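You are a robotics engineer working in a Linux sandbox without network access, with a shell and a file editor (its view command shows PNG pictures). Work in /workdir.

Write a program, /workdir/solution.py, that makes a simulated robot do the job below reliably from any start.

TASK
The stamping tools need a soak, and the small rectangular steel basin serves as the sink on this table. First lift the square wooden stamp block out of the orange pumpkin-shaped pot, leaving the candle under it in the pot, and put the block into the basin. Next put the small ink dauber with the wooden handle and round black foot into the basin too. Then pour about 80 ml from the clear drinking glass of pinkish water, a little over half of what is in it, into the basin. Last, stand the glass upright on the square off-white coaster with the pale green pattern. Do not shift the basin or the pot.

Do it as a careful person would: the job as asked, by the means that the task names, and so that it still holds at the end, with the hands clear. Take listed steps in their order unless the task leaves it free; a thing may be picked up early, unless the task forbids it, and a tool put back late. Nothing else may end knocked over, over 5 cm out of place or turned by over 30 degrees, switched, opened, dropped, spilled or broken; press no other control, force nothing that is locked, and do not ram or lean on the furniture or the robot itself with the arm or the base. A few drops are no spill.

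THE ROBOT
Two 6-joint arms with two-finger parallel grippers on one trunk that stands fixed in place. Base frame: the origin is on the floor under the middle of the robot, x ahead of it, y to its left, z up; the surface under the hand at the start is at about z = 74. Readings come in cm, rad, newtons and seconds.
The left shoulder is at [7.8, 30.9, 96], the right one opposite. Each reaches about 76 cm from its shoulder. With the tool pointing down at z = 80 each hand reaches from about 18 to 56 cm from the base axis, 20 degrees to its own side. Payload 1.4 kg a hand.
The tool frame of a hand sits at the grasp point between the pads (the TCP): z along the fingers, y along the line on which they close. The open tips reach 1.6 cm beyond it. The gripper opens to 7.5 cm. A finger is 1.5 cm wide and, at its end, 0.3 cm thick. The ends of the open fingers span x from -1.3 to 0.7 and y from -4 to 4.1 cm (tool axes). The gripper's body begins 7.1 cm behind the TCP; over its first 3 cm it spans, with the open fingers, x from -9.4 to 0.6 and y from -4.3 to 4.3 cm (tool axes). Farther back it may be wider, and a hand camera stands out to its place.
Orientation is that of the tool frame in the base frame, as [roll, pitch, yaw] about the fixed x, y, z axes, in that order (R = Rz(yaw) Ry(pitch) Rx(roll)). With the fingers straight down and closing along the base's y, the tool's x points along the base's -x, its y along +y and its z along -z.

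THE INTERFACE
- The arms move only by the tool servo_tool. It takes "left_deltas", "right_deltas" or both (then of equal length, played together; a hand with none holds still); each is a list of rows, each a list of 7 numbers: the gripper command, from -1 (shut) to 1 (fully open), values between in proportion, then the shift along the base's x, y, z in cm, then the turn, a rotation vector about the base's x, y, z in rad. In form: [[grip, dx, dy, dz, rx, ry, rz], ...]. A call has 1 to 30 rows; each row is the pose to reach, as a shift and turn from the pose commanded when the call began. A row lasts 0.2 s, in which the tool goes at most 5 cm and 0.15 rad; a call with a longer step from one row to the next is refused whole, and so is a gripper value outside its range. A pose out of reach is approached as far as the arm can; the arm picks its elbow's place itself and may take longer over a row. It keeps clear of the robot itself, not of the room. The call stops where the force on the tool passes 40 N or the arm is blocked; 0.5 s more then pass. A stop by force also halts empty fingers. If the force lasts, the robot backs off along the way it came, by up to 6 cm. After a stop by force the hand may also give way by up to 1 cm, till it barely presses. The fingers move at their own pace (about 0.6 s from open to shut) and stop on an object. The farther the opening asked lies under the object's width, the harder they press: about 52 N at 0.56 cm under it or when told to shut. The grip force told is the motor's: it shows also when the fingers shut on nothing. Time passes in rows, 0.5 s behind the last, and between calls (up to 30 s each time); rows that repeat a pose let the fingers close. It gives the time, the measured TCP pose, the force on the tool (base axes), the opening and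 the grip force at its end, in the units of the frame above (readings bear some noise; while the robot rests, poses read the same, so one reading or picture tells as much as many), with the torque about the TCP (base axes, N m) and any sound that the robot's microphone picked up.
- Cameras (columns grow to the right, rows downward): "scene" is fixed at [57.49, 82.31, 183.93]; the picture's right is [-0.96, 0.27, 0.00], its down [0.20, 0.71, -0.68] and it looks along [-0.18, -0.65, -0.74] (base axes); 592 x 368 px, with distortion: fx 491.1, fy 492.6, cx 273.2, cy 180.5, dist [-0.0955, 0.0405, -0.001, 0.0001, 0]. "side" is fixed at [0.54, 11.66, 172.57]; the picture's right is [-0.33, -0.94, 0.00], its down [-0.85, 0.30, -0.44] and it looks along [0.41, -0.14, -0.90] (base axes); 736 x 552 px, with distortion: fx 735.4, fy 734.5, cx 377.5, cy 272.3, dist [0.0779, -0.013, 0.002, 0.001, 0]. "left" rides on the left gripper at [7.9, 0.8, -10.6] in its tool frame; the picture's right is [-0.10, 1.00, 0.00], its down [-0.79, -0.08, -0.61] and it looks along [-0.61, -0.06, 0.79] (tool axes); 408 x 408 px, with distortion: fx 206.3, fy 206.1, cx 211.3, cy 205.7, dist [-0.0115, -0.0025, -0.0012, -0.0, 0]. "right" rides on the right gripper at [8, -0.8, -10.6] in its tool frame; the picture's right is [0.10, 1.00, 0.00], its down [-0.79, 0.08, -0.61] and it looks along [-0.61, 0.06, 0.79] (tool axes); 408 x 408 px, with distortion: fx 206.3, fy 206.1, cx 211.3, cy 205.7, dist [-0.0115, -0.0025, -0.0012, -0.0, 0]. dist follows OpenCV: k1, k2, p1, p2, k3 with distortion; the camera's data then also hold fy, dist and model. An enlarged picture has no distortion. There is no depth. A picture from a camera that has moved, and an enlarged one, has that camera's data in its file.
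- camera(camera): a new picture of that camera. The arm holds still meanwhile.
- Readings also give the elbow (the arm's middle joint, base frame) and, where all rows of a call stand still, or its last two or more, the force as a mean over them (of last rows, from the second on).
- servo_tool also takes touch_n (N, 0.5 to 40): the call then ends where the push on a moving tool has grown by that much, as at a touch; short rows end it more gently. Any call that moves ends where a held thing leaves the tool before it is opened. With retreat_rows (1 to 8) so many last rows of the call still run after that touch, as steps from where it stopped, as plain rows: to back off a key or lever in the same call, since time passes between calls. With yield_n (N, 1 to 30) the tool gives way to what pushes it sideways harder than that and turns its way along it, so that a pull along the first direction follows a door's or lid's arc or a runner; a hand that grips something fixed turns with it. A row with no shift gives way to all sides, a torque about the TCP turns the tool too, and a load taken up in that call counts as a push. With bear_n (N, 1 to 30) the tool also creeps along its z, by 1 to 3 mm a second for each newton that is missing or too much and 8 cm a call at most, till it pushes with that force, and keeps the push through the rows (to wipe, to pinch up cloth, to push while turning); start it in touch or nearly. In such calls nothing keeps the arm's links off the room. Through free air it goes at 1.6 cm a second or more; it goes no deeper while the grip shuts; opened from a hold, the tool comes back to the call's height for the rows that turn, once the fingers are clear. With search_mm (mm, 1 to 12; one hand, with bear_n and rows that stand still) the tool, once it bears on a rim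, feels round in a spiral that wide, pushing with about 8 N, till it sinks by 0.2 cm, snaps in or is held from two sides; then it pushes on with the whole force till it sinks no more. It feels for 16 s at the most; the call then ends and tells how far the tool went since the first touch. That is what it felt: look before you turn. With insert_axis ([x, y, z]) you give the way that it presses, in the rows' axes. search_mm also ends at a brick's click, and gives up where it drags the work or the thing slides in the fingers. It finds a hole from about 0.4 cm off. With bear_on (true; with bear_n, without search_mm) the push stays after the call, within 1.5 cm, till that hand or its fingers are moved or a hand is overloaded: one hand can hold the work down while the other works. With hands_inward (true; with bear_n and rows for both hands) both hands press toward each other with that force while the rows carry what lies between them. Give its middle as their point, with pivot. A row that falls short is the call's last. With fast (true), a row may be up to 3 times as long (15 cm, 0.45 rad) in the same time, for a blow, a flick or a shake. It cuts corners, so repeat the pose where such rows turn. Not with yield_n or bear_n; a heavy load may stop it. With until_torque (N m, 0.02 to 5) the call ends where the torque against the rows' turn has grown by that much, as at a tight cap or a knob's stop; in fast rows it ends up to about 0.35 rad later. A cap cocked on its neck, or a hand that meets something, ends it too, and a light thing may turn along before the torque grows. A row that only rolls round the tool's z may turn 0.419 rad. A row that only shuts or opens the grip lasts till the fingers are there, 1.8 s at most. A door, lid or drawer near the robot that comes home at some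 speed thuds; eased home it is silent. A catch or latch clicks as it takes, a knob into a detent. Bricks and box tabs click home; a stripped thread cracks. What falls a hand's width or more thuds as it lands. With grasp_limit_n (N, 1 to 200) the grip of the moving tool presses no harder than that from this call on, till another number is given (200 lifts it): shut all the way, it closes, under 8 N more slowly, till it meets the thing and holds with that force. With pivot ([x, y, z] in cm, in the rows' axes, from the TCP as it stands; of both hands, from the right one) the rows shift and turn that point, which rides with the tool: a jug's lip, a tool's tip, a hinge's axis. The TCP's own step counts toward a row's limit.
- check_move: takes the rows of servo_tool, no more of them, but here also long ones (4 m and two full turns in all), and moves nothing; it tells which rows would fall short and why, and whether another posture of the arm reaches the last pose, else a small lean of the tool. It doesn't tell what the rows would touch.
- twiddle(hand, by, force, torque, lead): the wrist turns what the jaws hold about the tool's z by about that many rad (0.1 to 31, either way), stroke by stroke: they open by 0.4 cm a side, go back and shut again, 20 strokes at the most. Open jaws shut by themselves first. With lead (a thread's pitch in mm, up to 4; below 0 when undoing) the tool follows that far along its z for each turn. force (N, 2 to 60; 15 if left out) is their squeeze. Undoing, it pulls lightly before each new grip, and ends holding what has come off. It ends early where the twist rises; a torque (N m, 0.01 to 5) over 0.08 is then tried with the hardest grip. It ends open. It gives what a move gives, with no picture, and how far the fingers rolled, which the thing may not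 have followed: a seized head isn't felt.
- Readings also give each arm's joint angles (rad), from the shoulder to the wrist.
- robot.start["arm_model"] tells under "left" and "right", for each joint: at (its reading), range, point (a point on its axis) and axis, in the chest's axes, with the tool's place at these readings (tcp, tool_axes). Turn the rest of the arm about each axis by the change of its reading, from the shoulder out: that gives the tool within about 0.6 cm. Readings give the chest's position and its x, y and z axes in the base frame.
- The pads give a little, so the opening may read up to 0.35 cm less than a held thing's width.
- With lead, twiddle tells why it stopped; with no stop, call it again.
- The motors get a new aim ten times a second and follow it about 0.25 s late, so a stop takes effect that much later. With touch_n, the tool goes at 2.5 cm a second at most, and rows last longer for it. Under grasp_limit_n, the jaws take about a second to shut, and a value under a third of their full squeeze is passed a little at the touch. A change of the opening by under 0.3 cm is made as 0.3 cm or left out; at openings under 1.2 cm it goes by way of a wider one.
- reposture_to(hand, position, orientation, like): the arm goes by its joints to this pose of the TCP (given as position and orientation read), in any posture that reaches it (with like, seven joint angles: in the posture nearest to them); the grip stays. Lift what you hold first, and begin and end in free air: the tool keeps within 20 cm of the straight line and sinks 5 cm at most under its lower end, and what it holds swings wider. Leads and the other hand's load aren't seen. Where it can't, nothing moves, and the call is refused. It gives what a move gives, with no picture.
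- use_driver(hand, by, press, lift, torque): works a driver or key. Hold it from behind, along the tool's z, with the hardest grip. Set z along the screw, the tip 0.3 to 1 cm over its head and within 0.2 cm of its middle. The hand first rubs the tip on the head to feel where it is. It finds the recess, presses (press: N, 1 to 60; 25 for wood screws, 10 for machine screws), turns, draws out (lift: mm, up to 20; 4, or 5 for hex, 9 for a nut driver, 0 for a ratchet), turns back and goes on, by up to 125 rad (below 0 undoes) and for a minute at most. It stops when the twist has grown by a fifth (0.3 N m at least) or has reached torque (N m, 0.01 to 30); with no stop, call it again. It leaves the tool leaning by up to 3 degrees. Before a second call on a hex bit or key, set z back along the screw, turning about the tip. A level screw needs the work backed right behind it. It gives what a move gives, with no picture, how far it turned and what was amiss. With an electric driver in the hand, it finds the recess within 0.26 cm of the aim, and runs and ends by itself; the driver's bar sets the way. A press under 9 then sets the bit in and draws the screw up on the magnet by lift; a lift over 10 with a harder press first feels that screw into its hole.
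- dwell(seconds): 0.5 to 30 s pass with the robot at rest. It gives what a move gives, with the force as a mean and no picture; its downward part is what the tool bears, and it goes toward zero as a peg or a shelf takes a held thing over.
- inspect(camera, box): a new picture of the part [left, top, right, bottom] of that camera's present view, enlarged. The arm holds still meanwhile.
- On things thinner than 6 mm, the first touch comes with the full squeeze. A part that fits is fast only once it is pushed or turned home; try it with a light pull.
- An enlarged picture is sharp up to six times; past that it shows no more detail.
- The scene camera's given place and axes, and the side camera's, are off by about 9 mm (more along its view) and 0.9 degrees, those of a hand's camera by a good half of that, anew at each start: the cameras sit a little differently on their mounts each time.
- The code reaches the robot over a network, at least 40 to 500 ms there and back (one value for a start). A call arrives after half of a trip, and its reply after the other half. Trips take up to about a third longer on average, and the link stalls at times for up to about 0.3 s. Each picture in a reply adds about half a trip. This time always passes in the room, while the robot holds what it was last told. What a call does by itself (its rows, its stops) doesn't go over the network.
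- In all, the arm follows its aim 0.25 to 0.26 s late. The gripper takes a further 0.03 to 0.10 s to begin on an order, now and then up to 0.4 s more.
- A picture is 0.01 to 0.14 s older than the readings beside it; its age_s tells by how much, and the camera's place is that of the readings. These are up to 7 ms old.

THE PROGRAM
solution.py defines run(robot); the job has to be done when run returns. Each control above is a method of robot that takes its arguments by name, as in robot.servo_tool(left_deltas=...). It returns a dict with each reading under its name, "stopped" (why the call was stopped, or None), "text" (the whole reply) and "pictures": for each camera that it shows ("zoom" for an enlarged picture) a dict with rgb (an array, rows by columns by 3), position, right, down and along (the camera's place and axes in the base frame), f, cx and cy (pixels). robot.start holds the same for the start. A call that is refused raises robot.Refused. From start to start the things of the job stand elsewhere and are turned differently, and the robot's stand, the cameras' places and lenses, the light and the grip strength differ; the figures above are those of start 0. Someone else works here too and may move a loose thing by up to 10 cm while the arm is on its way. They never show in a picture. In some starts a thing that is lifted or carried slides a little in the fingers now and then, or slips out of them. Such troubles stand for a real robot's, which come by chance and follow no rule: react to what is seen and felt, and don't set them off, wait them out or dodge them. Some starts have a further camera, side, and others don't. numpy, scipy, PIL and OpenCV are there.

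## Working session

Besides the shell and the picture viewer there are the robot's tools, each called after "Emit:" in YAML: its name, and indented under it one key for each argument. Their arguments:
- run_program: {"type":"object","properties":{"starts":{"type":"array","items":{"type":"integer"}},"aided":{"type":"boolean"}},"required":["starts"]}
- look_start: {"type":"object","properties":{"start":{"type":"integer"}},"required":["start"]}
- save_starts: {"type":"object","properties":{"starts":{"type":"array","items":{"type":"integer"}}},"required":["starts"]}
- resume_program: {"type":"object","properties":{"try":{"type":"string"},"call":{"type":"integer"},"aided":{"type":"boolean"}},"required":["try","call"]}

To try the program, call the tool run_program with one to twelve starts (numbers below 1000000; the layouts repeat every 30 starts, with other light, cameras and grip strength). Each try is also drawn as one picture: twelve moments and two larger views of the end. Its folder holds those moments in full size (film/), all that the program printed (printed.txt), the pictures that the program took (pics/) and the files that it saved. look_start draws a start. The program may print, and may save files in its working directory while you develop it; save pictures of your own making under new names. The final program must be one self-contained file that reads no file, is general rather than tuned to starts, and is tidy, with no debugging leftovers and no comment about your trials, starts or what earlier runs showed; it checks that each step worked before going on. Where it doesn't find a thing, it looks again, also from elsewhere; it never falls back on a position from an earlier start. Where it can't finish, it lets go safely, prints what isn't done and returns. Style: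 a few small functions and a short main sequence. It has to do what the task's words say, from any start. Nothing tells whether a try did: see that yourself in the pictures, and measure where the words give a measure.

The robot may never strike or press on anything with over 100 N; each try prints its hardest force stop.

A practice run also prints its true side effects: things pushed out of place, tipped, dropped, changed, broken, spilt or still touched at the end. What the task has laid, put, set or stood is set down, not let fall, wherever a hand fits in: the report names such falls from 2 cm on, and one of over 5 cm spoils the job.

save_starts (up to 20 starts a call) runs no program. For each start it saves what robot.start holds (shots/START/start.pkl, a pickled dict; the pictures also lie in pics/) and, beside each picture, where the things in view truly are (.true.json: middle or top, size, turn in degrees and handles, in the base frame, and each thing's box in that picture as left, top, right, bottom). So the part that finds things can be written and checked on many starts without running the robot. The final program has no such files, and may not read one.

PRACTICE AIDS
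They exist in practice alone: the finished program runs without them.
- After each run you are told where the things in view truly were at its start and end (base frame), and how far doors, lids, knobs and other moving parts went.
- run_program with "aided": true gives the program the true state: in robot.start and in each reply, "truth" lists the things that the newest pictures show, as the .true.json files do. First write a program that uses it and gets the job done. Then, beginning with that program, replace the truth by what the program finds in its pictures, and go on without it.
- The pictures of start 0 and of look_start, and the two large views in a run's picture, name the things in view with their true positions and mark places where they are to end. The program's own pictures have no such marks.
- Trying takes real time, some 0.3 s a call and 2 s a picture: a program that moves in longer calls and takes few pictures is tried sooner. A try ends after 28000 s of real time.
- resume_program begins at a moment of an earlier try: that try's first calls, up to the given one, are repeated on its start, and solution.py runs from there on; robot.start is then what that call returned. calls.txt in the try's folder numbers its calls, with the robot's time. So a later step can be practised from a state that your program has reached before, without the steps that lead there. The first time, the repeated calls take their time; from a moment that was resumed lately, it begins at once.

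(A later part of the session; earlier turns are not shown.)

```bash
cd /workdir && cat src/20_vision.py src/25_water.py
```

```text
# ---------------------------------------------------------------- seeing
# A thing is found by laying its outline over a picture and scoring the contrast along it. Each test
# gets the log colours just inside, on and just outside the outline.

def soft(value, scale):
    return value / (np.abs(value) + scale)


def warmth(colour):
    return colour[..., 0] - colour[..., 2]


def pinkness(colour):
    return colour[..., 0] + colour[..., 2] - 2 * colour[..., 1]


def any_edge(inside, on, outside):
    return soft(np.maximum(np.abs(inside - outside).max(-1) - 0.08, 0), 0.3)


def dark_line(inside, on, outside):
    return soft(np.maximum((np.minimum(inside, outside) - on).mean(-1), -0.03), 0.15)


def any_line(inside, on, outside):
    return soft(np.maximum(np.abs((2 * on - inside - outside).mean(-1)) - 0.5 * np.abs((inside - outside).mean(-1)) - 0.04, 0), 0.12)


def edge_or_line(inside, on, outside):
    return np.maximum(any_edge(inside, on, outside), any_line(inside, on, outside))


def dark_inside(inside, on, outside):
    return soft((outside - inside).mean(-1), 0.5)


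def dark_foot(inside, on, outside):
    return soft((outside - on).mean(-1), 0.2)


def steel_inside(inside, on, outside):
    return soft((outside - inside).mean(-1), 0.25) * (warmth(inside) < 0.6)


def steel_outside(inside, on, outside):
    return steel_inside(outside, on, inside)


def wood_inside(inside, on, outside):
    return soft(np.abs(warmth(outside) - 0.55) - np.abs(warmth(inside) - 0.55), 0.25)


def cream_inside(inside, on, outside):
    return soft(warmth(inside) - warmth(outside), 0.04) * (np.abs(inside - outside).max(-1) < 0.45)


def pink_inside(inside, on, outside):
    return soft(pinkness(inside - outside), 0.06) * (np.abs(warmth(inside - outside)) < 0.3)


ALL, NEAR, FAR = 0, 1, -1


class Outline:
    """Anticlockwise curves on a thing, each with its test and the side of the thing on which it counts."""

    def __init__(self, detail, *parts):
        curves = [curve for _, _, group in parts for curve in group]
        counts = [sum(map(len, group)) for _, _, group in parts]
        self.detail, self.tests, self.ends = detail, [part[0] for part in parts], np.cumsum(counts)[:-1]
        self.side = np.repeat([part[1] for part in parts], counts)
        self.points = np.concatenate(curves)
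        self.along = unit(np.concatenate([np.gradient(curve, axis=0) for curve in curves]))
        self.middle = xyz(0, 0, self.points[:, 2].mean())


def mirrored(*curves):
    return [*curves] + [curve[::-1] * (1, -1, 1) for curve in curves]


def flower(z):
    angle = np.linspace(0, 2 * np.pi, 40, endpoint=False)
    radius = 1.08 + 0.57 * np.abs(np.cos(2.5 * angle)) ** 0.85
    return xyz(radius * np.cos(angle), radius * np.sin(angle), z)


OPEN_FINGERS = Outline(0.1, (dark_inside, ALL, mirrored(
    line((0.6, 4.55, -1.0), (0.6, 4.09, 1.2)), line((0.6, 4.03, 1.5), (0.6, 3.89, 1.5), 3),
    line((0.4, 3.85, 1.4), (-1.1, 3.85, 1.3), 5), line((-1.5, 3.85, 1.0), (-3.4, 3.85, -1.0)))))
TABLE_EDGE = Outline(0.6, (steel_outside, ALL, [line((0, 20, 0), (0, -35, 0), 40)]))
# A thing's frame lies in the middle of its foot; round things face the camera with their x.
OUTLINES = {
    "pot": Outline(0.45, (dark_inside, ALL, [arc(6.2, 11.4)])),
    "block": Outline(0.14, (any_edge, FAR, [rounded(1.97, 1.97, 0.25, 2.3, 56)]), (dark_line, ALL, [flower(2.4)]),
                     (dark_line, NEAR, sides(1.9, 1.9, 0.3, 0.15))),
    "dauber": Outline(0.15, (wood_inside, ALL, mirrored(line((0, 0.85, 3.4), (0, 1.19, 5.8)), arc(1.67, 1.3, 85, 125, 4),
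                                                        line((0, 1.12, 6.1), (0, 0.67, 6.9), 3), arc(0.62, 7, 125, 172, 3))),
                      (any_edge, ALL, [arc(1.68, 0.65, -65, 65, 9)]), (dark_inside, ALL, [arc(1.68, 0, -65, 65, 9)])),
    "basin": Outline(0.17, (any_line, NEAR, [rounded(7.38, 4.88, 1.2, 6)]), (steel_inside, FAR, [rounded(7.33, 4.83, 1.2, 6)]),
                     (dark_foot, NEAR, [rounded(7.5, 5, 1.3, 0.1, 32)]),
                     (steel_outside, FAR, [rounded(7.2, 4.7, 1.1, 2.2, 16)])),
    "glass": Outline(0.16, (dark_line, ALL, [arc(3.85, 9.1, 0, 354, 60)]), (pink_inside, ALL, [arc(3.4, 1.1, -70, 70, 20)])),
    "coaster": Outline(0.2, (cream_inside, ALL, sides(4.76, 4.76, 0.4, 0.5))),
}
# Colours as ranges of brightness, warmth and pinkness against the table's (natural logs), and the
# share of a patch that should show them.
BARE = ((-0.45, -0.05, -0.04), (0.15, 0.04, 0.04), 0.55)
STEEL = ((-1.9, -0.24, -0.06), (0.25, 0.08, 0.07), 0.8)
SHADED_STEEL = ((-1.9, -0.25, -0.07), (-0.12, 0.25, 0.07), 0.55)
ORANGE = ((-1.6, 1.0, -2.5), (0.4, 3.5, 0), 0.8)
WOOD = ((-1.3, 0.3, -0.3), (0.2, 0.95, 0.02), 0.8)
PINK = ((-1.0, -0.06, 0.03), (-0.02, 0.3, 0.3), 0.6)
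CREAM = ((-0.15, 0.035, -0.05), (0.35, 0.17, 0.035), 0.8)
PATCHES = {
    "pot": [(arc(7.4, 10.1, count=16), ORANGE)],
    "block": [(arc(0.55, 2.4, count=6), WOOD)],
    "dauber": [(line((0, 0, 1.8), (0, 0, 6.5)), WOOD), (arc(2.6, 3.5, 60, 300, 12) * (1.8, 1, 1), BARE)],
    "basin": [(rounded(5.5, 3, 0.8, 6, 16), STEEL), (rounded(11, 8.5, 4.7, 3, 24), (*BARE[:2], 0.72)), (rounded(6.7, 4.2, 1, 5.6, 16), SHADED_STEEL)],
    "glass": [(np.concatenate([arc(3.4, z, -55, 55, 6) for z in (1.5, 2.1)]), PINK)],
    "coaster": [(rounded(3.9, 3.9, 0.4, 0.6, 16), CREAM), (rounded(5.9, 5.9, 1, 0, 16), BARE)],
}
HULLS = {
    "pot": np.concatenate([arc(9.2, 5, count=12), arc(7, 11.6, count=12)]),
    "block": np.concatenate([side for z in (0, 2.4) for side in sides(2, 2, 0, z, 3)]),
    "dauber": np.concatenate([arc(radius, z, 0, 330, 12) for radius, z in ((1.7, 0), (1.7, 1.3), (1.15, 6), (0.6, 7))]),
    "basin": np.concatenate([rounded(7.5, 5, 1.2, z, 24) for z in (0, 6)]),
    "glass": np.concatenate([arc(3.5 + 0.05 * z, z, 0, 340, 18) for z in (0, 3, 6, 9.2)]),
    "coaster": rounded(4.8, 4.8, 0.1, 0.6, 24),
}
SYMMETRY = {"block": 360, "basin": 180, "coaster": 90}
GRAIN = {"pot": 1.0, "block": 0.35, "dauber": 0.5, "basin": 0.9, "glass": 0.5, "coaster": 1.0}
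FINGER = np.array([(0.7, 0, 1.6), (0.7, 0.3, 1.6), (-1.1, 0, 1.5), (0.7, 0.9, -1), (-3.4, 0, -1),
                   (-9.4, 0, -4), (0.7, 0, -7), (0.7, 2.5, -7), (0.7, 2.4, -5)])


def sample(image, pixels, border=cv2.BORDER_CONSTANT):
    flat = pixels.reshape(-1, pixels.shape[-2], 2).astype(np.float32)
    return cv2.remap(image, flat, None, cv2.INTER_LINEAR, borderMode=border).reshape(pixels.shape[:-1] + image.shape[2:])


def in_batches(rate, items, size=150):
    return np.concatenate([rate(items[k:k + size]) for k in range(0, len(items), size)])


class View:
    """One picture with its camera."""

    def __init__(self, picture):
        self.lens = np.array([[picture["f"], 0, picture["cx"]],
                              [0, picture.get("fy", picture["f"]), picture["cy"]], [0, 0, 1]])
        self.rgb = np.ascontiguousarray(picture["rgb"])
        if picture.get("dist") is not None:
            self.rgb = cv2.undistort(self.rgb, self.lens, np.asarray(picture["dist"], float))
        self.camera = pose(picture["position"])
        self.camera[:3, :3] = np.column_stack([picture["right"], picture["down"], picture["along"]])
        self.free = np.ones(self.rgb.shape[:2], np.float32)
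        self.blurred = {}
        self.white = None

    def pixels(self, points, frame=np.eye(4)):
        seen = carried(inverse(self.camera) @ frame, points) @ self.lens.T
        return (seen[..., :2] / np.maximum(seen[..., 2:], 0.5)).astype(np.float32)

    def scale(self, point):
        """Pixels to the centimetre at that point."""
        return self.lens[0, 0] / np.linalg.norm(point - spot(self.camera))

    def hide(self, points, frame):
        hull = cv2.convexHull(np.round(self.pixels(points, frame)).astype(np.int32))
        cv2.fillConvexPoly(self.free, hull, 0)
        cv2.polylines(self.free, [hull], True, 0, round(self.lens[0, 0] / 40))

    def without(self, points, frame):
        view = copy(self)
        view.free = self.free.copy()
        view.hide(points, frame)
        return view

    def hide_hand(self, tool, width):
        for side in (1, -1):
            self.hide((FINGER + (0, width / 2, 0)) * (1, side, 1), tool)
        self.hide(xyz(*choices([-9.4, 0.6], [-9, 9], [-5.5, -10])), tool)

    def colours(self, pixels, blur):
        blur = round(blur * 4) / 4
        if blur not in self.blurred:
            self.blurred[blur] = np.log(cv2.GaussianBlur(self.rgb.astype(np.float32), (0, 0), blur) + 10)
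        return sample(self.blurred[blur], pixels, cv2.BORDER_REPLICATE)

    def shows(self, points, frames):
        return sample(self.free, self.pixels(points, frames)).mean(-1)

    def overlooks(self, name, frame, share):
        """Whether that share of a thing is in view there, and from above."""
        outline = OUTLINES[name]
        return self.shows(outline.points, frame) > share and unit(spot(inverse(frame) @ self.camera) - outline.middle)[2] > 0.4

    def table_colour(self, otherwise):
        pixels = self.pixels(xyz(*choices(np.arange(33, 64), np.arange(-46, 36), TABLE)))
        found = self.colours(pixels, 1)[sample(self.free, pixels) > 0.5]
        found = found[np.abs(warmth(found)) < 0.4]
        if len(found) < 30:
            return otherwise
        return np.median(found[found[:, 1] > np.percentile(found[:, 1], 85) - 0.35], 0)

    def likeness(self, patches, frames):
        """From 0 to 1, how far the patches show their colours at each of the frames."""
        result = 1.0
        for points, (low, high, share) in patches:
            pixels = self.pixels(points, frames)
            colour, free = self.colours(pixels, 1) - self.white, sample(self.free, pixels)
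            tone = xyz(colour[..., 1], warmth(colour), pinkness(colour))
            hits = (((tone > low) & (tone < high)).all(-1) * free).sum(-1)
            result = result * np.minimum(hits / np.maximum(free.sum(-1), 0.5 * len(points)) / share, 1)
        return result

    def trace(self, outline, frames):
        """The outline's pixels at each of the frames, their outward directions, and how far each counts."""
        on = self.pixels(outline.points, frames)
        out = unit((self.pixels(outline.points + 0.1 * outline.along, frames) - on)[..., ::-1] * np.float32([-1, 1]))
        sight = unit(spot(inverse(frames) @ self.camera)[:, None] - outline.points)
        faces = (sight * np.cross(outline.along, UP)).sum(-1) - 0.12
        return on, out, np.where(outline.side == ALL, 1, np.clip(0.5 + 10 * outline.side * faces, 0, 1))

    def contrast(self, outline, on, out, reach, offsets):
        """The tests' results across the outline; offsets and reach are in pixels."""
        across = on[..., None, :] + np.float32(offsets)[:, None] * out[..., None, :]
        lead = round(reach / (offsets[1] - offsets[0]))
        found = [test(part[..., :-2 * lead, :], part[..., lead:-lead, :], part[..., 2 * lead:, :])
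                 for test, part in zip(outline.tests, np.split(self.colours(across, 0.45 * reach), outline.ends, 1))]
        return np.concatenate(found, 1) * sample(self.free, across[..., lead:-lead, :])

    def score(self, outline, frames, reach):
        """How well the outline lies on the picture at each of the frames, up to 1."""
        on, out, weight = self.trace(outline, frames)
        found = ndimage.uniform_filter1d(self.contrast(outline, on, out, reach, [-reach, 0, reach])[..., 0], 3)
        shown = np.maximum((weight * sample(self.free, on)).sum(-1), 0.75 * weight.sum(-1))
        return (weight * found * (2 - found)).sum(-1) / shown


def refine(view, outline, frames, shift, turn=(2, 2, 5), rounds=16):
    """Draws each of the frames to the nearest edges that pass the tests; gives the frames and their scores."""
    sight = spot(inverse(frames) @ view.camera) - outline.middle
    scale = view.lens[0, 0] / np.median(np.linalg.norm(sight, axis=1))
    reach = max(1.4, outline.detail * scale)
    stretch = shift * np.eye(3) + 0.02 * sight[:, :, None] * unit(sight)[:, None]

    def moved(steps):
        shifts = np.einsum("...ij,...j->...i", stretch, steps[..., :3])
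        return frames @ pose(outline.middle + shifts, steps[..., 3:] * np.radians(turn)) @ pose(-outline.middle)

    steps = np.zeros((len(frames), 6))
    for spread in np.geomspace(max(shift * scale, reach), 0.6 * reach, rounds):
        on, out, weight = view.trace(outline, moved(steps))
        count = int(5 * spread / reach) + 3
        offsets = np.arange(-count, count + 1) * reach / 2
        pull = np.maximum(view.contrast(outline, on, out, reach, offsets), 0) ** 3 * np.exp(-(offsets[2:-2] / spread) ** 2 / 2)
        miss = pull @ offsets[2:-2] / (pull.sum(-1) + 1e-9)
        weight = weight * soft(pull.sum(-1), 0.02) / (spread ** 2 + miss ** 2)
        slope = ((view.pixels(outline.points, moved(steps + 0.1 * np.eye(6)[:, None])) - on) * out).sum(-1) / 0.1
        normal = np.einsum("ibp,bp,jbp->bij", slope, weight, slope) + np.eye(6)
        steps += 1.3 * np.linalg.solve(normal, (np.einsum("ibp,bp->bi", slope, weight * miss) - steps)[..., None])[..., 0]
    return moved(steps), view.score(outline, moved(steps), reach) - 0.002 * (steps ** 2).sum(1)


def facing(view, at):
    towards = spot(view.camera) - at
    return yawed(at, np.degrees(np.arctan2(towards[..., 1], towards[..., 0])))


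def search(view, name, places, guess, benefit, keep=30):
    """The best fit of a thing at one of the places, and its score; benefit excuses wrong colours."""
    grain, outline = GRAIN[name], OUTLINES[name]
    index, yaw = choices(np.arange(len(places)), yaw_of(guess) + np.arange(0, SYMMETRY.get(name, 1), 10))

    def placed(picks):
        return yawed(places[index[picks]], yaw[picks]) if name in SYMMETRY else facing(view, places[index[picks]])

    def colour(frames):
        return benefit + (1 - benefit) * view.likeness(PATCHES[name], frames)

    alike = in_batches(lambda picks: colour(placed(picks)), np.arange(len(index)), 2000)
    likely = np.argsort(-alike)[:min(12000, max(keep, np.sum(alike > 0.4)))]
    frames, at, turn = placed(likely), places[index[likely]], yaw[likely]
    reach = max(1.5, 0.75 * grain * view.scale(at.mean(0)))
    scores, starts = alike[likely] * in_batches(lambda some: view.score(outline, some, reach), frames), []
    for _ in range(keep):
        starts.append(np.argmax(scores))
        scores[(np.linalg.norm(at - at[starts[-1]], axis=1) < 1.2 * grain) & (np.abs(turn - turn[starts[-1]]) < 15)] = -1
    frames, scores = refine(view, outline, frames[starts], 0.7 * grain)
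    scores *= colour(frames)
    return frames[np.argmax(scores)], scores.max()


# ---------------------------------------------------------------- the glass from close by, and its water

GLASS_FLOOR, GLASS_TAPER = 1.13, 0.049
GLASS_WALLS = Outline(0.1, (edge_or_line, ALL, [arc(3.85, 9.1, 0, 352, 45), *mirrored(line((0.85, 3.83, 8.6), (0.78, 3.46, 1), 14))]),
                      (any_edge, ALL, [arc(3.47, 0.05, -72, 72, 24), arc(3.4, GLASS_FLOOR, -55, 55, 16)]))
# The near and the far edge of the water's surface: each is sharp, and it is pinker below than above.
SHORES = [arc(1, 0, 60, -60, 25), arc(1, 0, 125, 235, 25)]
WATER_LINES = [Outline(0.07, (any_edge, ALL, SHORES)), Outline(0.2, (pink_inside, ALL, SHORES))]


def bore(height):
    return 3.27 + GLASS_TAPER * height


def tilt_keeping(water):
    """The tilt in degrees at which just so many ml stay in the glass."""
    x, z = choices(np.arange(-3.8, 3.8, 0.05), np.arange(GLASS_FLOOR + 0.025, 9.2, 0.05))
    slices = 2 * np.sqrt(np.maximum(bore(z) ** 2 - x ** 2, 0)) * 0.05 ** 2
    leaves_at = np.degrees(np.arctan2(9.2 - z, bore(9.2) - x))
    order = np.argsort(-np.minimum(leaves_at, 90))
    return np.interp(water, np.cumsum(slices[order]), leaves_at[order])


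def fit_glass(view, expected):
    """The pose of the glass near the expected one, in which it may have slid or swung, and its score."""
    sight = spot(inverse(expected) @ view.camera)
    spin = yawed((0, 0, 0), np.degrees(np.arctan2(sight[1], sight[0])))
    expected = expected @ spin
    ahead, up, swing = choices([-0.7, 0, 0.7], np.arange(-1, 1.1, 0.5), np.radians(np.arange(-12, 13, 4)))
    starts = expected @ pose(xyz(ahead, 0, 8 + up), xyz(0, swing, 0)) @ pose(-8 * UP)
    frames, scores = refine(view, GLASS_WALLS, starts, 0.35, (2.5, 2.5, 0.1))
    scores -= 0.06 * np.linalg.norm(carried(frames, HULLS["glass"]) - carried(expected, HULLS["glass"]), axis=-1).mean(-1)
    frames, scores = refine(view, GLASS_WALLS, frames[np.argsort(-scores)[:3]], 0.15, (1.5, 1.5, 0.1))
    return frames[np.argmax(scores)] @ inverse(spin), scores.max()


def water_in(view, glass, expected):
    """The ml in the upright glass, by the ring where the surface meets the wall, and the score of that ring."""
    level, roll, pitch = choices(np.arange(GLASS_FLOOR + 0.4, 7.5, 0.04), np.arange(-3, 4, 1.5), np.arange(-3, 4, 1.5))
    water = np.pi / 3 / GLASS_TAPER * (bore(level) ** 3 - bore(GLASS_FLOOR) ** 3)
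    rings = facing(view, carried(glass, xyz(0, 0, level))) @ pose(turn=np.radians(xyz(roll, pitch, 0)))
    rings[:, :3, :2] *= bore(level)[:, None, None]
    scale = view.scale(spot(glass))
    scores = in_batches(lambda some: sum(view.score(lines, some, max(1.4, lines.detail * scale)) for lines in WATER_LINES), rings)
    best = np.argmax(scores - 0.004 * (roll ** 2 + pitch ** 2) - ((water - expected) / 100) ** 2)
    return water[best], scores[best]
```

```bash
cd /workdir && cat src/30_world.py src/40_plan.py
```

```text
# ---------------------------------------------------------------- where things are

HANDS = ("left", "right")
EYES = (*HANDS, "side", "scene")
# What things lie in or on: half length, half width, and the height at which they rest there.
HOLDERS = {"pot": (6, 6, 7.5), "basin": (7, 4.5, 0.7), "coaster": (4.5, 4.5, 0.6)}
HELD_BY = {"block": ("pot", "basin"), "dauber": ("basin",), "glass": ("coaster",)}
JOINT_ERRORS = (0.5, 0.5, 0.5, 2.2, 2.2, 2.2)
PERIOD = {"block": 90, "basin": 180, "coaster": 90}
# The least score of a find, and how well it tells distance (as a share of it), tilt and turn (degrees).
SIGHTING = {"pot": (0.45, 0.025, 999, 999), "dauber": (0.5, 0.025, 999, 999), "coaster": (0.37, 0.012, 1.5, 1.2),
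            "basin": (0.42, 0.008, 1.5, 1), "glass": (0.28, 0.015, 999, 999), "block": (0.46, 0.02, 999, 2)}


def spreads(shift, rise, tilt, spin):
    return np.square([shift, shift, rise, *np.radians([tilt, tilt, spin])])


class World:
    """A Kalman filter over the poses of the things and over the errors of the hands and cameras."""

    def __init__(self):
        self.errors, self.at, self.eyes, self.edge = {eye: np.zeros(12) for eye in EYES}, {}, {}, 28.0
        self.arms, self.full, self.water = [], None, None
        self.clear = np.array([(26.0, 72), (-46, 36)])
        self.slots = {name: 12 * k + np.arange(12 if name in EYES else 6) for k, name in enumerate([*EYES, *OUTLINES])}
        self.cover = np.zeros((12 * len(self.slots),) * 2)
        for eye in EYES:
            self.loosen(eye, np.r_[spreads(0.6, 0.6 if eye in HANDS else 1.2, 0.9, 0.9), np.radians(JOINT_ERRORS) ** 2])

    def loosen(self, name, spread):
        slot = self.slots[name][:len(spread)]
        self.cover[slot, slot] += spread

    def corrected(self, eye, reads):
        return nudged(reads, self.errors[eye] @ leverage(eye, reads))

    def reading(self, eye, tools):
        return nudged(tools, -self.errors[eye] @ leverage(eye, tools))

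    def over(self, holder, points):
        if holder not in self.at:
            return False
        local = (points - spot(self.at[holder])) @ self.at[holder][:3, :3]
        return (np.abs(local[..., :2]) < HOLDERS[holder][:2]).all(-1)

    def within(self, name, holder):
        return name in self.at and self.over(holder, spot(self.at[name]))

    def resting(self, name, x, y):
        """The points at which the thing would come to rest at these places."""
        return xyz(x, y, TABLE + sum(self.over(holder, xyz(x, y, TABLE)) * HOLDERS[holder][2] for holder in HELD_BY.get(name, ())))

    def put(self, name, frame, doubt):
        """Stands the thing on whatever lies below the frame."""
        self.at[name] = yawed(self.resting(name, *spot(frame)[:2]), yaw_of(frame))
        self.cover[self.slots[name]] = self.cover[:, self.slots[name]] = 0
        self.loosen(name, spreads(doubt, 0.1, 0, 5 * doubt))

    def aim(self, view):
        view.camera = self.corrected(view.eye, view.read) @ view.mount

    def misfit(self, name, seen, view):
        """How a sighting differs from the expected one, the slope of that over all errors, and its weight."""
        middle, period = pose(OUTLINES[name].middle), PERIOD.get(name, 1)
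        seen = seen @ yawed((0, 0, 0), period * round((yaw_of(self.at[name]) - yaw_of(seen)) / period)) @ middle
        sight, levers = spot(inverse(seen) @ view.camera), leverage(view.eye, view.read)

        def gap(step):
            camera = nudged(view.read, (self.errors[view.eye] + step[:12]) @ levers) @ view.mount
            miss = inverse(seen) @ view.camera @ inverse(camera) @ nudged(self.at[name], step[12:]) @ middle
            return np.r_[spot(miss), turn_between(pose(), miss)]

        miss, slope = gap(np.zeros(18)), np.zeros((6, len(self.cover)))
        slope[:, np.r_[self.slots[view.eye], self.slots[name]]] = np.transpose([gap(1e-4 * e) - miss for e in np.eye(18)]) / 1e-4
        _, share, tilt, spin = SIGHTING[name]
        pixel = np.linalg.norm(sight) / view.lens[0, 0]
        blur = 0.05 + (0.6 + 0.8 * (name in ("pot", "dauber"))) * pixel
        noise = np.diag(spreads(blur, blur, tilt * (1 + 6 * pixel), spin * (1 + 6 * pixel)))
        noise[:3, :3] += (share + 0.05 * pixel) ** 2 * np.outer(sight, sight)
        return miss, slope, inverse(slope @ self.cover @ slope.T + noise)

    def expects(self, name, seen, view):
        if name not in self.at:
            return False
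        miss, _, weight = self.misfit(name, seen, view)
        return miss @ weight @ miss < 20

    def take_in(self, name, seen, view):
        if not self.expects(name, seen, view):
            self.put(name, seen, 10)
        miss, slope, weight = self.misfit(name, seen, view)
        gain = self.cover @ slope.T @ weight
        self.cover -= gain @ slope @ self.cover
        steps = {key: -(gain @ miss)[slot] for key, slot in self.slots.items()}
        self.errors = {eye: errors + steps[eye] for eye, errors in self.errors.items()}
        self.at = {key: nudged(frame, steps[key]) for key, frame in self.at.items()}
        self.aim(view)


def around(frame, reach):
    return spot(frame)[:2, None] + (-reach, reach)


class Eye:
    """A camera, with the way in which it finds things and brings the world up to date."""

    def __init__(self, robot, world, name):
        self.robot, self.world, self.name = robot, world, name
        self.told = self.mount = pose()
        world.eyes[name] = self
        self.white = np.log(np.full(3, 190.0))

    def mask(self, view):
        """A fixed camera has nothing of its own in the way."""

    def view_of(self, picture):
        view = View(picture)
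        view.eye, view.read, view.mount = self.name, view.camera @ inverse(self.told), self.mount
        self.world.aim(view)
        self.mask(view)
        return view

    def view(self):
        view = self.view_of(self.robot.camera(camera=self.name)["pictures"][self.name])
        view.white = self.white = view.table_colour(self.white)
        return view

    def zoom(self, view, points):
        """An enlarged picture of these points."""
        pixels, size = view.pixels(points), np.array(view.rgb.shape[1::-1])
        half = np.minimum(size * max(0.12, 0.68 * (np.ptp(pixels, axis=0) / size).max()), size / 2)
        middle = np.clip((pixels.min(0) + pixels.max(0)) / 2, half, size - half)
        box = [int(edge) for edge in (*(middle - half), *(middle + half))]
        close = self.view_of(self.robot.inspect(camera=self.name, box=box)["pictures"]["zoom"])
        rays = xyz(*choices(*np.linspace((20, 20), size - 20, 15).T), 1) @ inverse(close.lens).T
        spots = carried(close.camera, 30 * rays)
        close.white = view.white + np.median(close.colours(close.pixels(spots), 1) - view.colours(view.pixels(spots), 1), 0)
        return close

    def unblocked(self, view, name):
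        """The coaster is sought only round the glass, which bends the sight of it."""
        if name == "coaster" and "glass" in self.world.at:
            return view.without(HULLS["glass"], self.world.at["glass"])
        return view

    def seek(self, view, name, area, guess, benefit):
        places = self.world.resting(name, *choices(*(np.arange(*span, GRAIN[name]) for span in area)))
        return search(self.unblocked(view, name), name, places, guess, benefit)

    def confirm(self, view, name, frame):
        close = self.zoom(view, carried(frame, HULLS[name]))
        benefit = 0.8 * self.world.expects(name, frame, view)
        frame, score = self.seek(close, name, around(frame, 2.5), frame, benefit)
        if score > SIGHTING[name][0]:
            self.world.take_in(name, frame, close)
            self.world.aim(view)
        return score > SIGHTING[name][0]

    def find(self, view, name, wanted):
        """Seeks a thing where it should be, and a wanted one farther off too; tells whether it was found."""
        world, least, fits = self.world, SIGHTING[name][0], []
        if name in world.at:
            fits.append(self.seek(view, name, around(world.at[name], 3), world.at[name], 0.8))
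            fits = [fit for fit in fits if world.expects(name, fit[0], view)]
        if wanted:
            area = around(world.at[name], 13) if name in world.at else world.clear
            fits.append(self.seek(view, name, np.clip(area, *world.clear.T[..., None]), pose(), 0))
        frame, score = max(fits, key=lambda fit: fit[1], default=(None, 0))
        if wanted and score > 0.55 * least and self.confirm(view, name, frame):
            return True
        if score > 1.1 * least and world.expects(name, frame, view):
            world.take_in(name, frame, view)
            return True
        return False

    def look(self, *wanted):
        """Takes a picture; gives those of the wanted things that it shows."""
        view = self.view()
        others = [name for name, frame in self.world.at.items() if name not in wanted and view.overlooks(name, frame, 0.95)]
        return [name for name in [*others, *wanted] if self.find(view, name, name in wanted) and name in wanted]

    def find_table_edge(self):
        """The shelves, and the end of the table's clear part, lie at known distances behind its front edge."""
        view, xs = self.view(), np.arange(38, 20, -0.25)
        scores = np.max([view.score(TABLE_EDGE, yawed(xyz(xs, 0, TABLE), yaw), 3) for yaw in np.arange(-4, 4.1, 0.5)], 0)
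        if scores.max() > 0.4:
            self.world.edge = xs[np.argmax(scores > 0.8 * scores.max())] - 0.3
            self.world.clear[0] = self.world.edge + np.array([0, 37])


# ---------------------------------------------------------------- planning
# Poses are chosen from many candidates by a risk that grows as a joint nears its end or as the hand
# or its load nears something in the room.

HOPELESS = 100
# Things as upright solids: half length, half width, rounding and height.
SOLIDS = [("pot", 0, 0, 9.2, 9), ("pot", 0, 0, 7.8, 11.6), ("basin", 6.3, 3.8, 1.2, 6), ("glass", 0, 0, 4, 9.2),
          ("dauber", 0, 0, 1.7, 1.3), ("dauber", 0, 0, 1.2, 7), ("block", 1.8, 1.8, 0.2, 2.4)]
HOLLOWS = {"pot": [(0, 0, 5.9, 11.6)], "basin": [(6.2, 3.7, 1.1, 6), (5.9, 3.4, 1.0, 2.2)]}
# A finger from tip to root: z, its front and back x, and its thickness.
FINGER_CUTS = [(1.6, 0.7, -1, 0.3), (0.8, 0.7, -1.7, 0.4), (0, 0.7, -2.3, 0.5), (-1, 0.7, -3.4, 0.7), (-2, 0.8, -4.7, 1.05),
               (-3, 0.9, -6, 1.4), (-4, 1, -9.4, 1.8), (-5, 1, -9.4, 2.1), (-6.5, 1.1, -9.4, 2.2)]
# The gripper's body and its camera as balls: middle and radius.
BODY = np.array([(x, y, -8.6, 1.5) for x in (-0.7, -8) for y in (-3, 3)]
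                + [(-4.4, 0, -13, 3.5), (8, 0, -10.6, 2.4), (4, 0, -12.5, 2.2)])


def finger_points(width):
    points = np.array([(x, width / 2 + thick, z) for z, front, back, thick in FINGER_CUTS
                       for x in (front, (front + back) / 2, back)])
    return np.concatenate([points, points * (1, -1, 1)])


def gaps(world, points, skip=(), inside=None):
    """How far the points are from each obstacle; with inside, they must keep within that thing's hollow."""
    x, y, z = points[..., 0] - world.edge, points[..., 1], points[..., 2]
    shelves = np.maximum(30 - x + np.clip(0.2 * (118 - z), 0, 1.5), 108.8 - z)
    boxes = np.max([36 - x, z - 91.5, -10 - y], 0)
    found = [z - TABLE + 1.2, shelves, boxes, np.maximum(41.5 - x, z - 84), np.maximum(points[..., 0] - 15, z - 92)]
    solids = [(name, 1, *size) for name, *size in SOLIDS if name in world.at and name not in (*skip, inside)]
    for name, sign, half_x, half_y, radius, top in solids + [(inside, -1, *size) for size in HOLLOWS.get(inside, [])]:
        local = (points - spot(world.at[name])) @ world.at[name][:3, :3]
        beyond = np.abs(local[..., :2]) - (half_x, half_y)
        level = np.linalg.norm(np.maximum(beyond, 0), axis=-1) + np.minimum(beyond.max(-1), 0) - radius
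        found.append(np.maximum(sign * level, local[..., 2] - top))
    return np.array(found)


def risk(arm, tools, width, load=None, skip=(), inside=None, margin=0.6):
    """About 1 for a pose that just keeps its margins, and far more for one that doesn't."""
    room, joints, axes = arm_shape(arm.name, arm.world.reading(arm.name, tools))
    motors = joints[..., [3, 4, 4, 4], :] + [[0], [0], [6], [10.5]] * axes[..., 4:5, :]
    points = finger_points(width)
    if load:
        points, skip = np.concatenate([points, carried(load[1], HULLS[load[0]])]), (*skip, load[0])
    fingers = gaps(arm.world, carried(tools, points), skip, inside).min(-1)
    body = gaps(arm.world, np.concatenate([carried(tools, BODY[:, :3]), motors], -2), skip) - np.r_[BODY[:, 3], [3.4] * 4]
    clear = np.concatenate([fingers, body.min(-1)])
    return steep((margin - clear) / (0.2 + margin / 4)).sum(0) + steep((0.07 - room) / 0.045)


def steep(value):
    return np.exp(np.minimum(value, 4)) * np.maximum(value - 3, 1)


def raised(tools, height, back=0):
    """The poses moved up, and back along their heading."""
    ahead = np.cross(tools[..., :3, 1], UP)
    return pose(np.asarray(height, float)[..., None] * UP - np.asarray(back, float)[..., None] * unit(ahead)) @ tools


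def between(start, end, shares):
    """Poses on the straight way, whose heading swings by way of straight ahead."""
    swing = heading_of(end) - heading_of(start)
    rest = turn_between(yawed((0, 0, 0), swing) @ start, end)
    frames = yawed((0, 0, 0), (shares - 1) * swing) @ pose(turn=np.outer(shares - 1, rest)) @ end
    frames[:, :3, 3] = spot(start) + np.outer(shares, spot(end) - spot(start))
    return frames


def route(arm, goal):
    """Waypoints to the goal: across at the height and the distance from the robot that are safest."""
    start, best = arm.tool, []
    for top, pull, side in zip(*choices([0, 88, 91, 94, 97, 101, 105], [0, 4, 9, 15], [-8, 0, 8])):
        vias = [pose((-pull, side, max(top - spot(end)[2], 0))) @ end for end in (start, goal)]
        legs = list(zip([start, *vias], [*vias, goal]))
        tools = np.concatenate([between(a, b, np.arange(1, count + 1) / count) for (a, b), count in zip(legs, (5, 14, 5))])
        length = sum(np.linalg.norm(spot(b) - spot(a)) for a, b in legs)
        best.append((risk(arm, tools[:-1], arm.width, arm.load, margin=1.8).sum() + 0.04 * length, len(best), vias))
    return [*min(best)[2], goal]


def viewpoint(arm, name, goal, tried=()):
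    """A pose near the goal from which the hand's camera looks down on the thing; after vain tries, a new and wider view."""
    thing = arm.world.at[name]
    up, back, side, dip, swing = choices(np.arange(2, 23, 2.5), np.arange(-3, 19, 3), np.arange(-9, 10, 3), [0, 11, 22], [-35, 0, 35])
    tools = yawed(spot(thing), swing) @ pose(-spot(thing)) @ raised(goal, up, back) @ pose(xyz(0, side, 0), xyz(0, np.radians(dip), 0))
    points = np.concatenate([1.15 * HULLS[name], arc(3 + 5 * len(tried), 2, count=18)])
    sight = spot(tools @ arm.mount) - carried(thing, OUTLINES[name].middle[None])
    costs = risk(arm, tools, arm.width, arm.load, margin=2.2) + 12 * (1 - arm.blank_view().shows(points, inverse(tools) @ thing))
    costs += 8 * np.maximum(0.68 - unit(sight)[:, 2], 0) + 0.08 * np.linalg.norm(sight, axis=1) + 0.02 * dip + 0.015 * np.abs(swing)
    costs += np.maximum(TABLE + 13 - spot(tools)[:, 2], 0)
    for tool in tried:
        costs += np.maximum(5 - 0.5 * np.linalg.norm(spot(tools @ arm.mount) - spot(tool @ arm.mount), axis=1), 0)
    return tools[np.argmin(costs)]


# For each thing: the height at which it is held, the spot on the pads, the opening to come in with,
# the least and the greatest width of a good grip, and how far it is lifted.
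Grip = namedtuple("Grip", "height pad opening least most lift")
GRIPS = {"block": Grip(1.8, (-0.3, 0, 0.7), 5.8, 3.4, 4.6, 6.5),
         "dauber": Grip(5.4, (-0.3, 0, 0.7), 4.8, 1.5, 2.7, 4.0),
         "glass": Grip(6.75, (0, 0, 0), 3.8, 0.5, 1.3, 3.0)}
# The glass's curved wall holds the fingers the farther apart, the deeper they sit on it.
EMPTY, LOOSE = 0.12, 0.35
HOVER = 4.0
HEADINGS = np.arange(0, 360, 10.0)
# How high above the table each thing comes to rest in the end; the block floats.
RESTS = {"block": 0.8, "dauber": 0.4, "glass": 0.6}
LIP = np.array([3.9, 0, 9.2])


def hold(name, pitch, side=0):
    """The thing's pose in the tool frame; the glass is pinched by the wall on that side of it."""
    grip = GRIPS[name]
    at = xyz(0, 3.65 * side, grip.height) + abs(side) * xyz((pitch - 48) / 50, 0, pitch / 33)
    return inverse(tool_pose(at, 0, pitch) @ pose(np.negative(grip.pad)))


def cheapest(costs, *options):
    best = np.argmin(costs)
    return (costs[best], *(option[best] for option in options))


def awkward(arm, tools):
    """A slight preference for headings along the arm."""
    along = unit((spot(tools) - SHOULDERS[arm.name]) * (1, 1, 0))
    return 0.5 * (1 - (np.cross(tools[..., :3, 1], UP) * along).sum(-1))


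def plan_pick(arm, name, held):
    world, grip = arm.world, GRIPS[name]
    headings = yaw_of(world.at[name]) + np.arange(0, 360, 90) if name == "block" else HEADINGS
    tools = yawed(spot(world.at[name]), headings) @ inverse(held)
    inside = next((vessel for vessel in HOLLOWS if world.within(name, vessel)), None)
    costs = sum(risk(arm, raised(tools, up), grip.opening, skip=[name], inside=inside) for up in (0, max(HOVER, grip.lift)))
    return cheapest(costs + awkward(arm, tools), tools)


def plan_into_basin(arm, name, held):
    """The block goes near the middle and the dauber towards a corner, out of the water's way."""
    u, v, heading = choices(np.arange(-4.5, 4.6, 1.5 if name == "block" else 0.9), np.arange(-2, 2.1, 1), HEADINGS)
    at = carried(arm.world.at["basin"], xyz(u, v, RESTS[name]))
    tools, width = yawed(at, heading) @ inverse(held), GRIPS[name].most
    costs = sum(risk(arm, raised(tools, up), width, (name, held), inside="basin") for up in (0, 7))
    return cheapest(costs + awkward(arm, tools) + (0 if name == "block" else 1.2 - 0.6 * np.abs(v)), tools)


def plan_onto_coaster(arm, held):
    tools = yawed(spot(arm.world.at["coaster"]) + RESTS["glass"] * UP, HEADINGS) @ inverse(held)
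    costs = sum(risk(arm, raised(tools, up), GRIPS["glass"].opening, ("glass", held)) for up in (0, 4))
    return cheapest(costs + awkward(arm, tools), tools)


def pouring(spout, turn, tilt, held):
    """The tool pose that tips the glass along the spout's x, its lip above the spout and its lowest edge level with it."""
    lift = pose(xyz(0, 0, LIP[2] * np.cos(np.radians(tilt))), xyz(0, np.radians(tilt), 0))
    return spout @ lift @ pose(-LIP) @ yawed((0, 0, 0), turn) @ inverse(held)


def plan_pour(arm, held):
    """Water creeps back along the glass, so all of its underside has to be over the basin."""
    world, pinch = arm.world, spot(inverse(held))
    way, skew, v, aside, low = choices([0, 180], np.arange(-30, 31, 10), [-1, 0, 1], np.arange(-72, 73, 12), [7.5, 9])
    turn = 180 - np.degrees(np.arctan2(pinch[1], pinch[0])) + aside
    spouts = world.at["basin"] @ yawed((0, 0, 0), way) @ yawed(xyz(0, v, low), skew) @ pose((3.4, 0, 0))
    drips = carried(spouts, line((2, 0, 0), (-8.7, 0, 0), 12))
    margin = ((7.3, 4.8) - np.abs(carried(inverse(world.at["basin"]), drips)[..., :2])).min((1, 2))
    costs = 2 * steep((1.3 - margin) / 0.5) + 0.1 * low + 0.003 * np.abs(aside)
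    if world.within("dauber", "basin"):
        costs += steep((1.8 - np.linalg.norm((drips - spot(world.at["dauber"]))[..., :2], axis=-1).min(1)) / 0.6)
    for tilt in (0, 30, 52, 69):
        costs += risk(arm, pouring(spouts, turn, tilt, held), 1, ("glass", held), margin=0.9)
    return cheapest(costs, pouring(spouts, turn, 0, held), spouts)


def choose_grip(arms, name):
    """The arm and the hold with which the thing is best taken and then brought where it must go."""
    options = []
    for arm in arms:
        for pitch, side in zip(*choices(np.arange(10, 66, 5), [-1, 1] if name == "glass" else [0])):
            held = hold(name, pitch, side)
            cost = plan_pick(arm, name, held)[0] + ((pitch - 20) / 20) ** 2
            if cost < min([HOPELESS, *(option[0] for option in options)]):
                cost += (plan_pour(arm, held)[0] + plan_onto_coaster(arm, held)[0] if side
                         else plan_into_basin(arm, name, held)[0])
                options.append((cost, len(options), arm, held))
    if not options:
        raise Trouble(f"the {name} is out of reach")
    return min(options)[2:]
```

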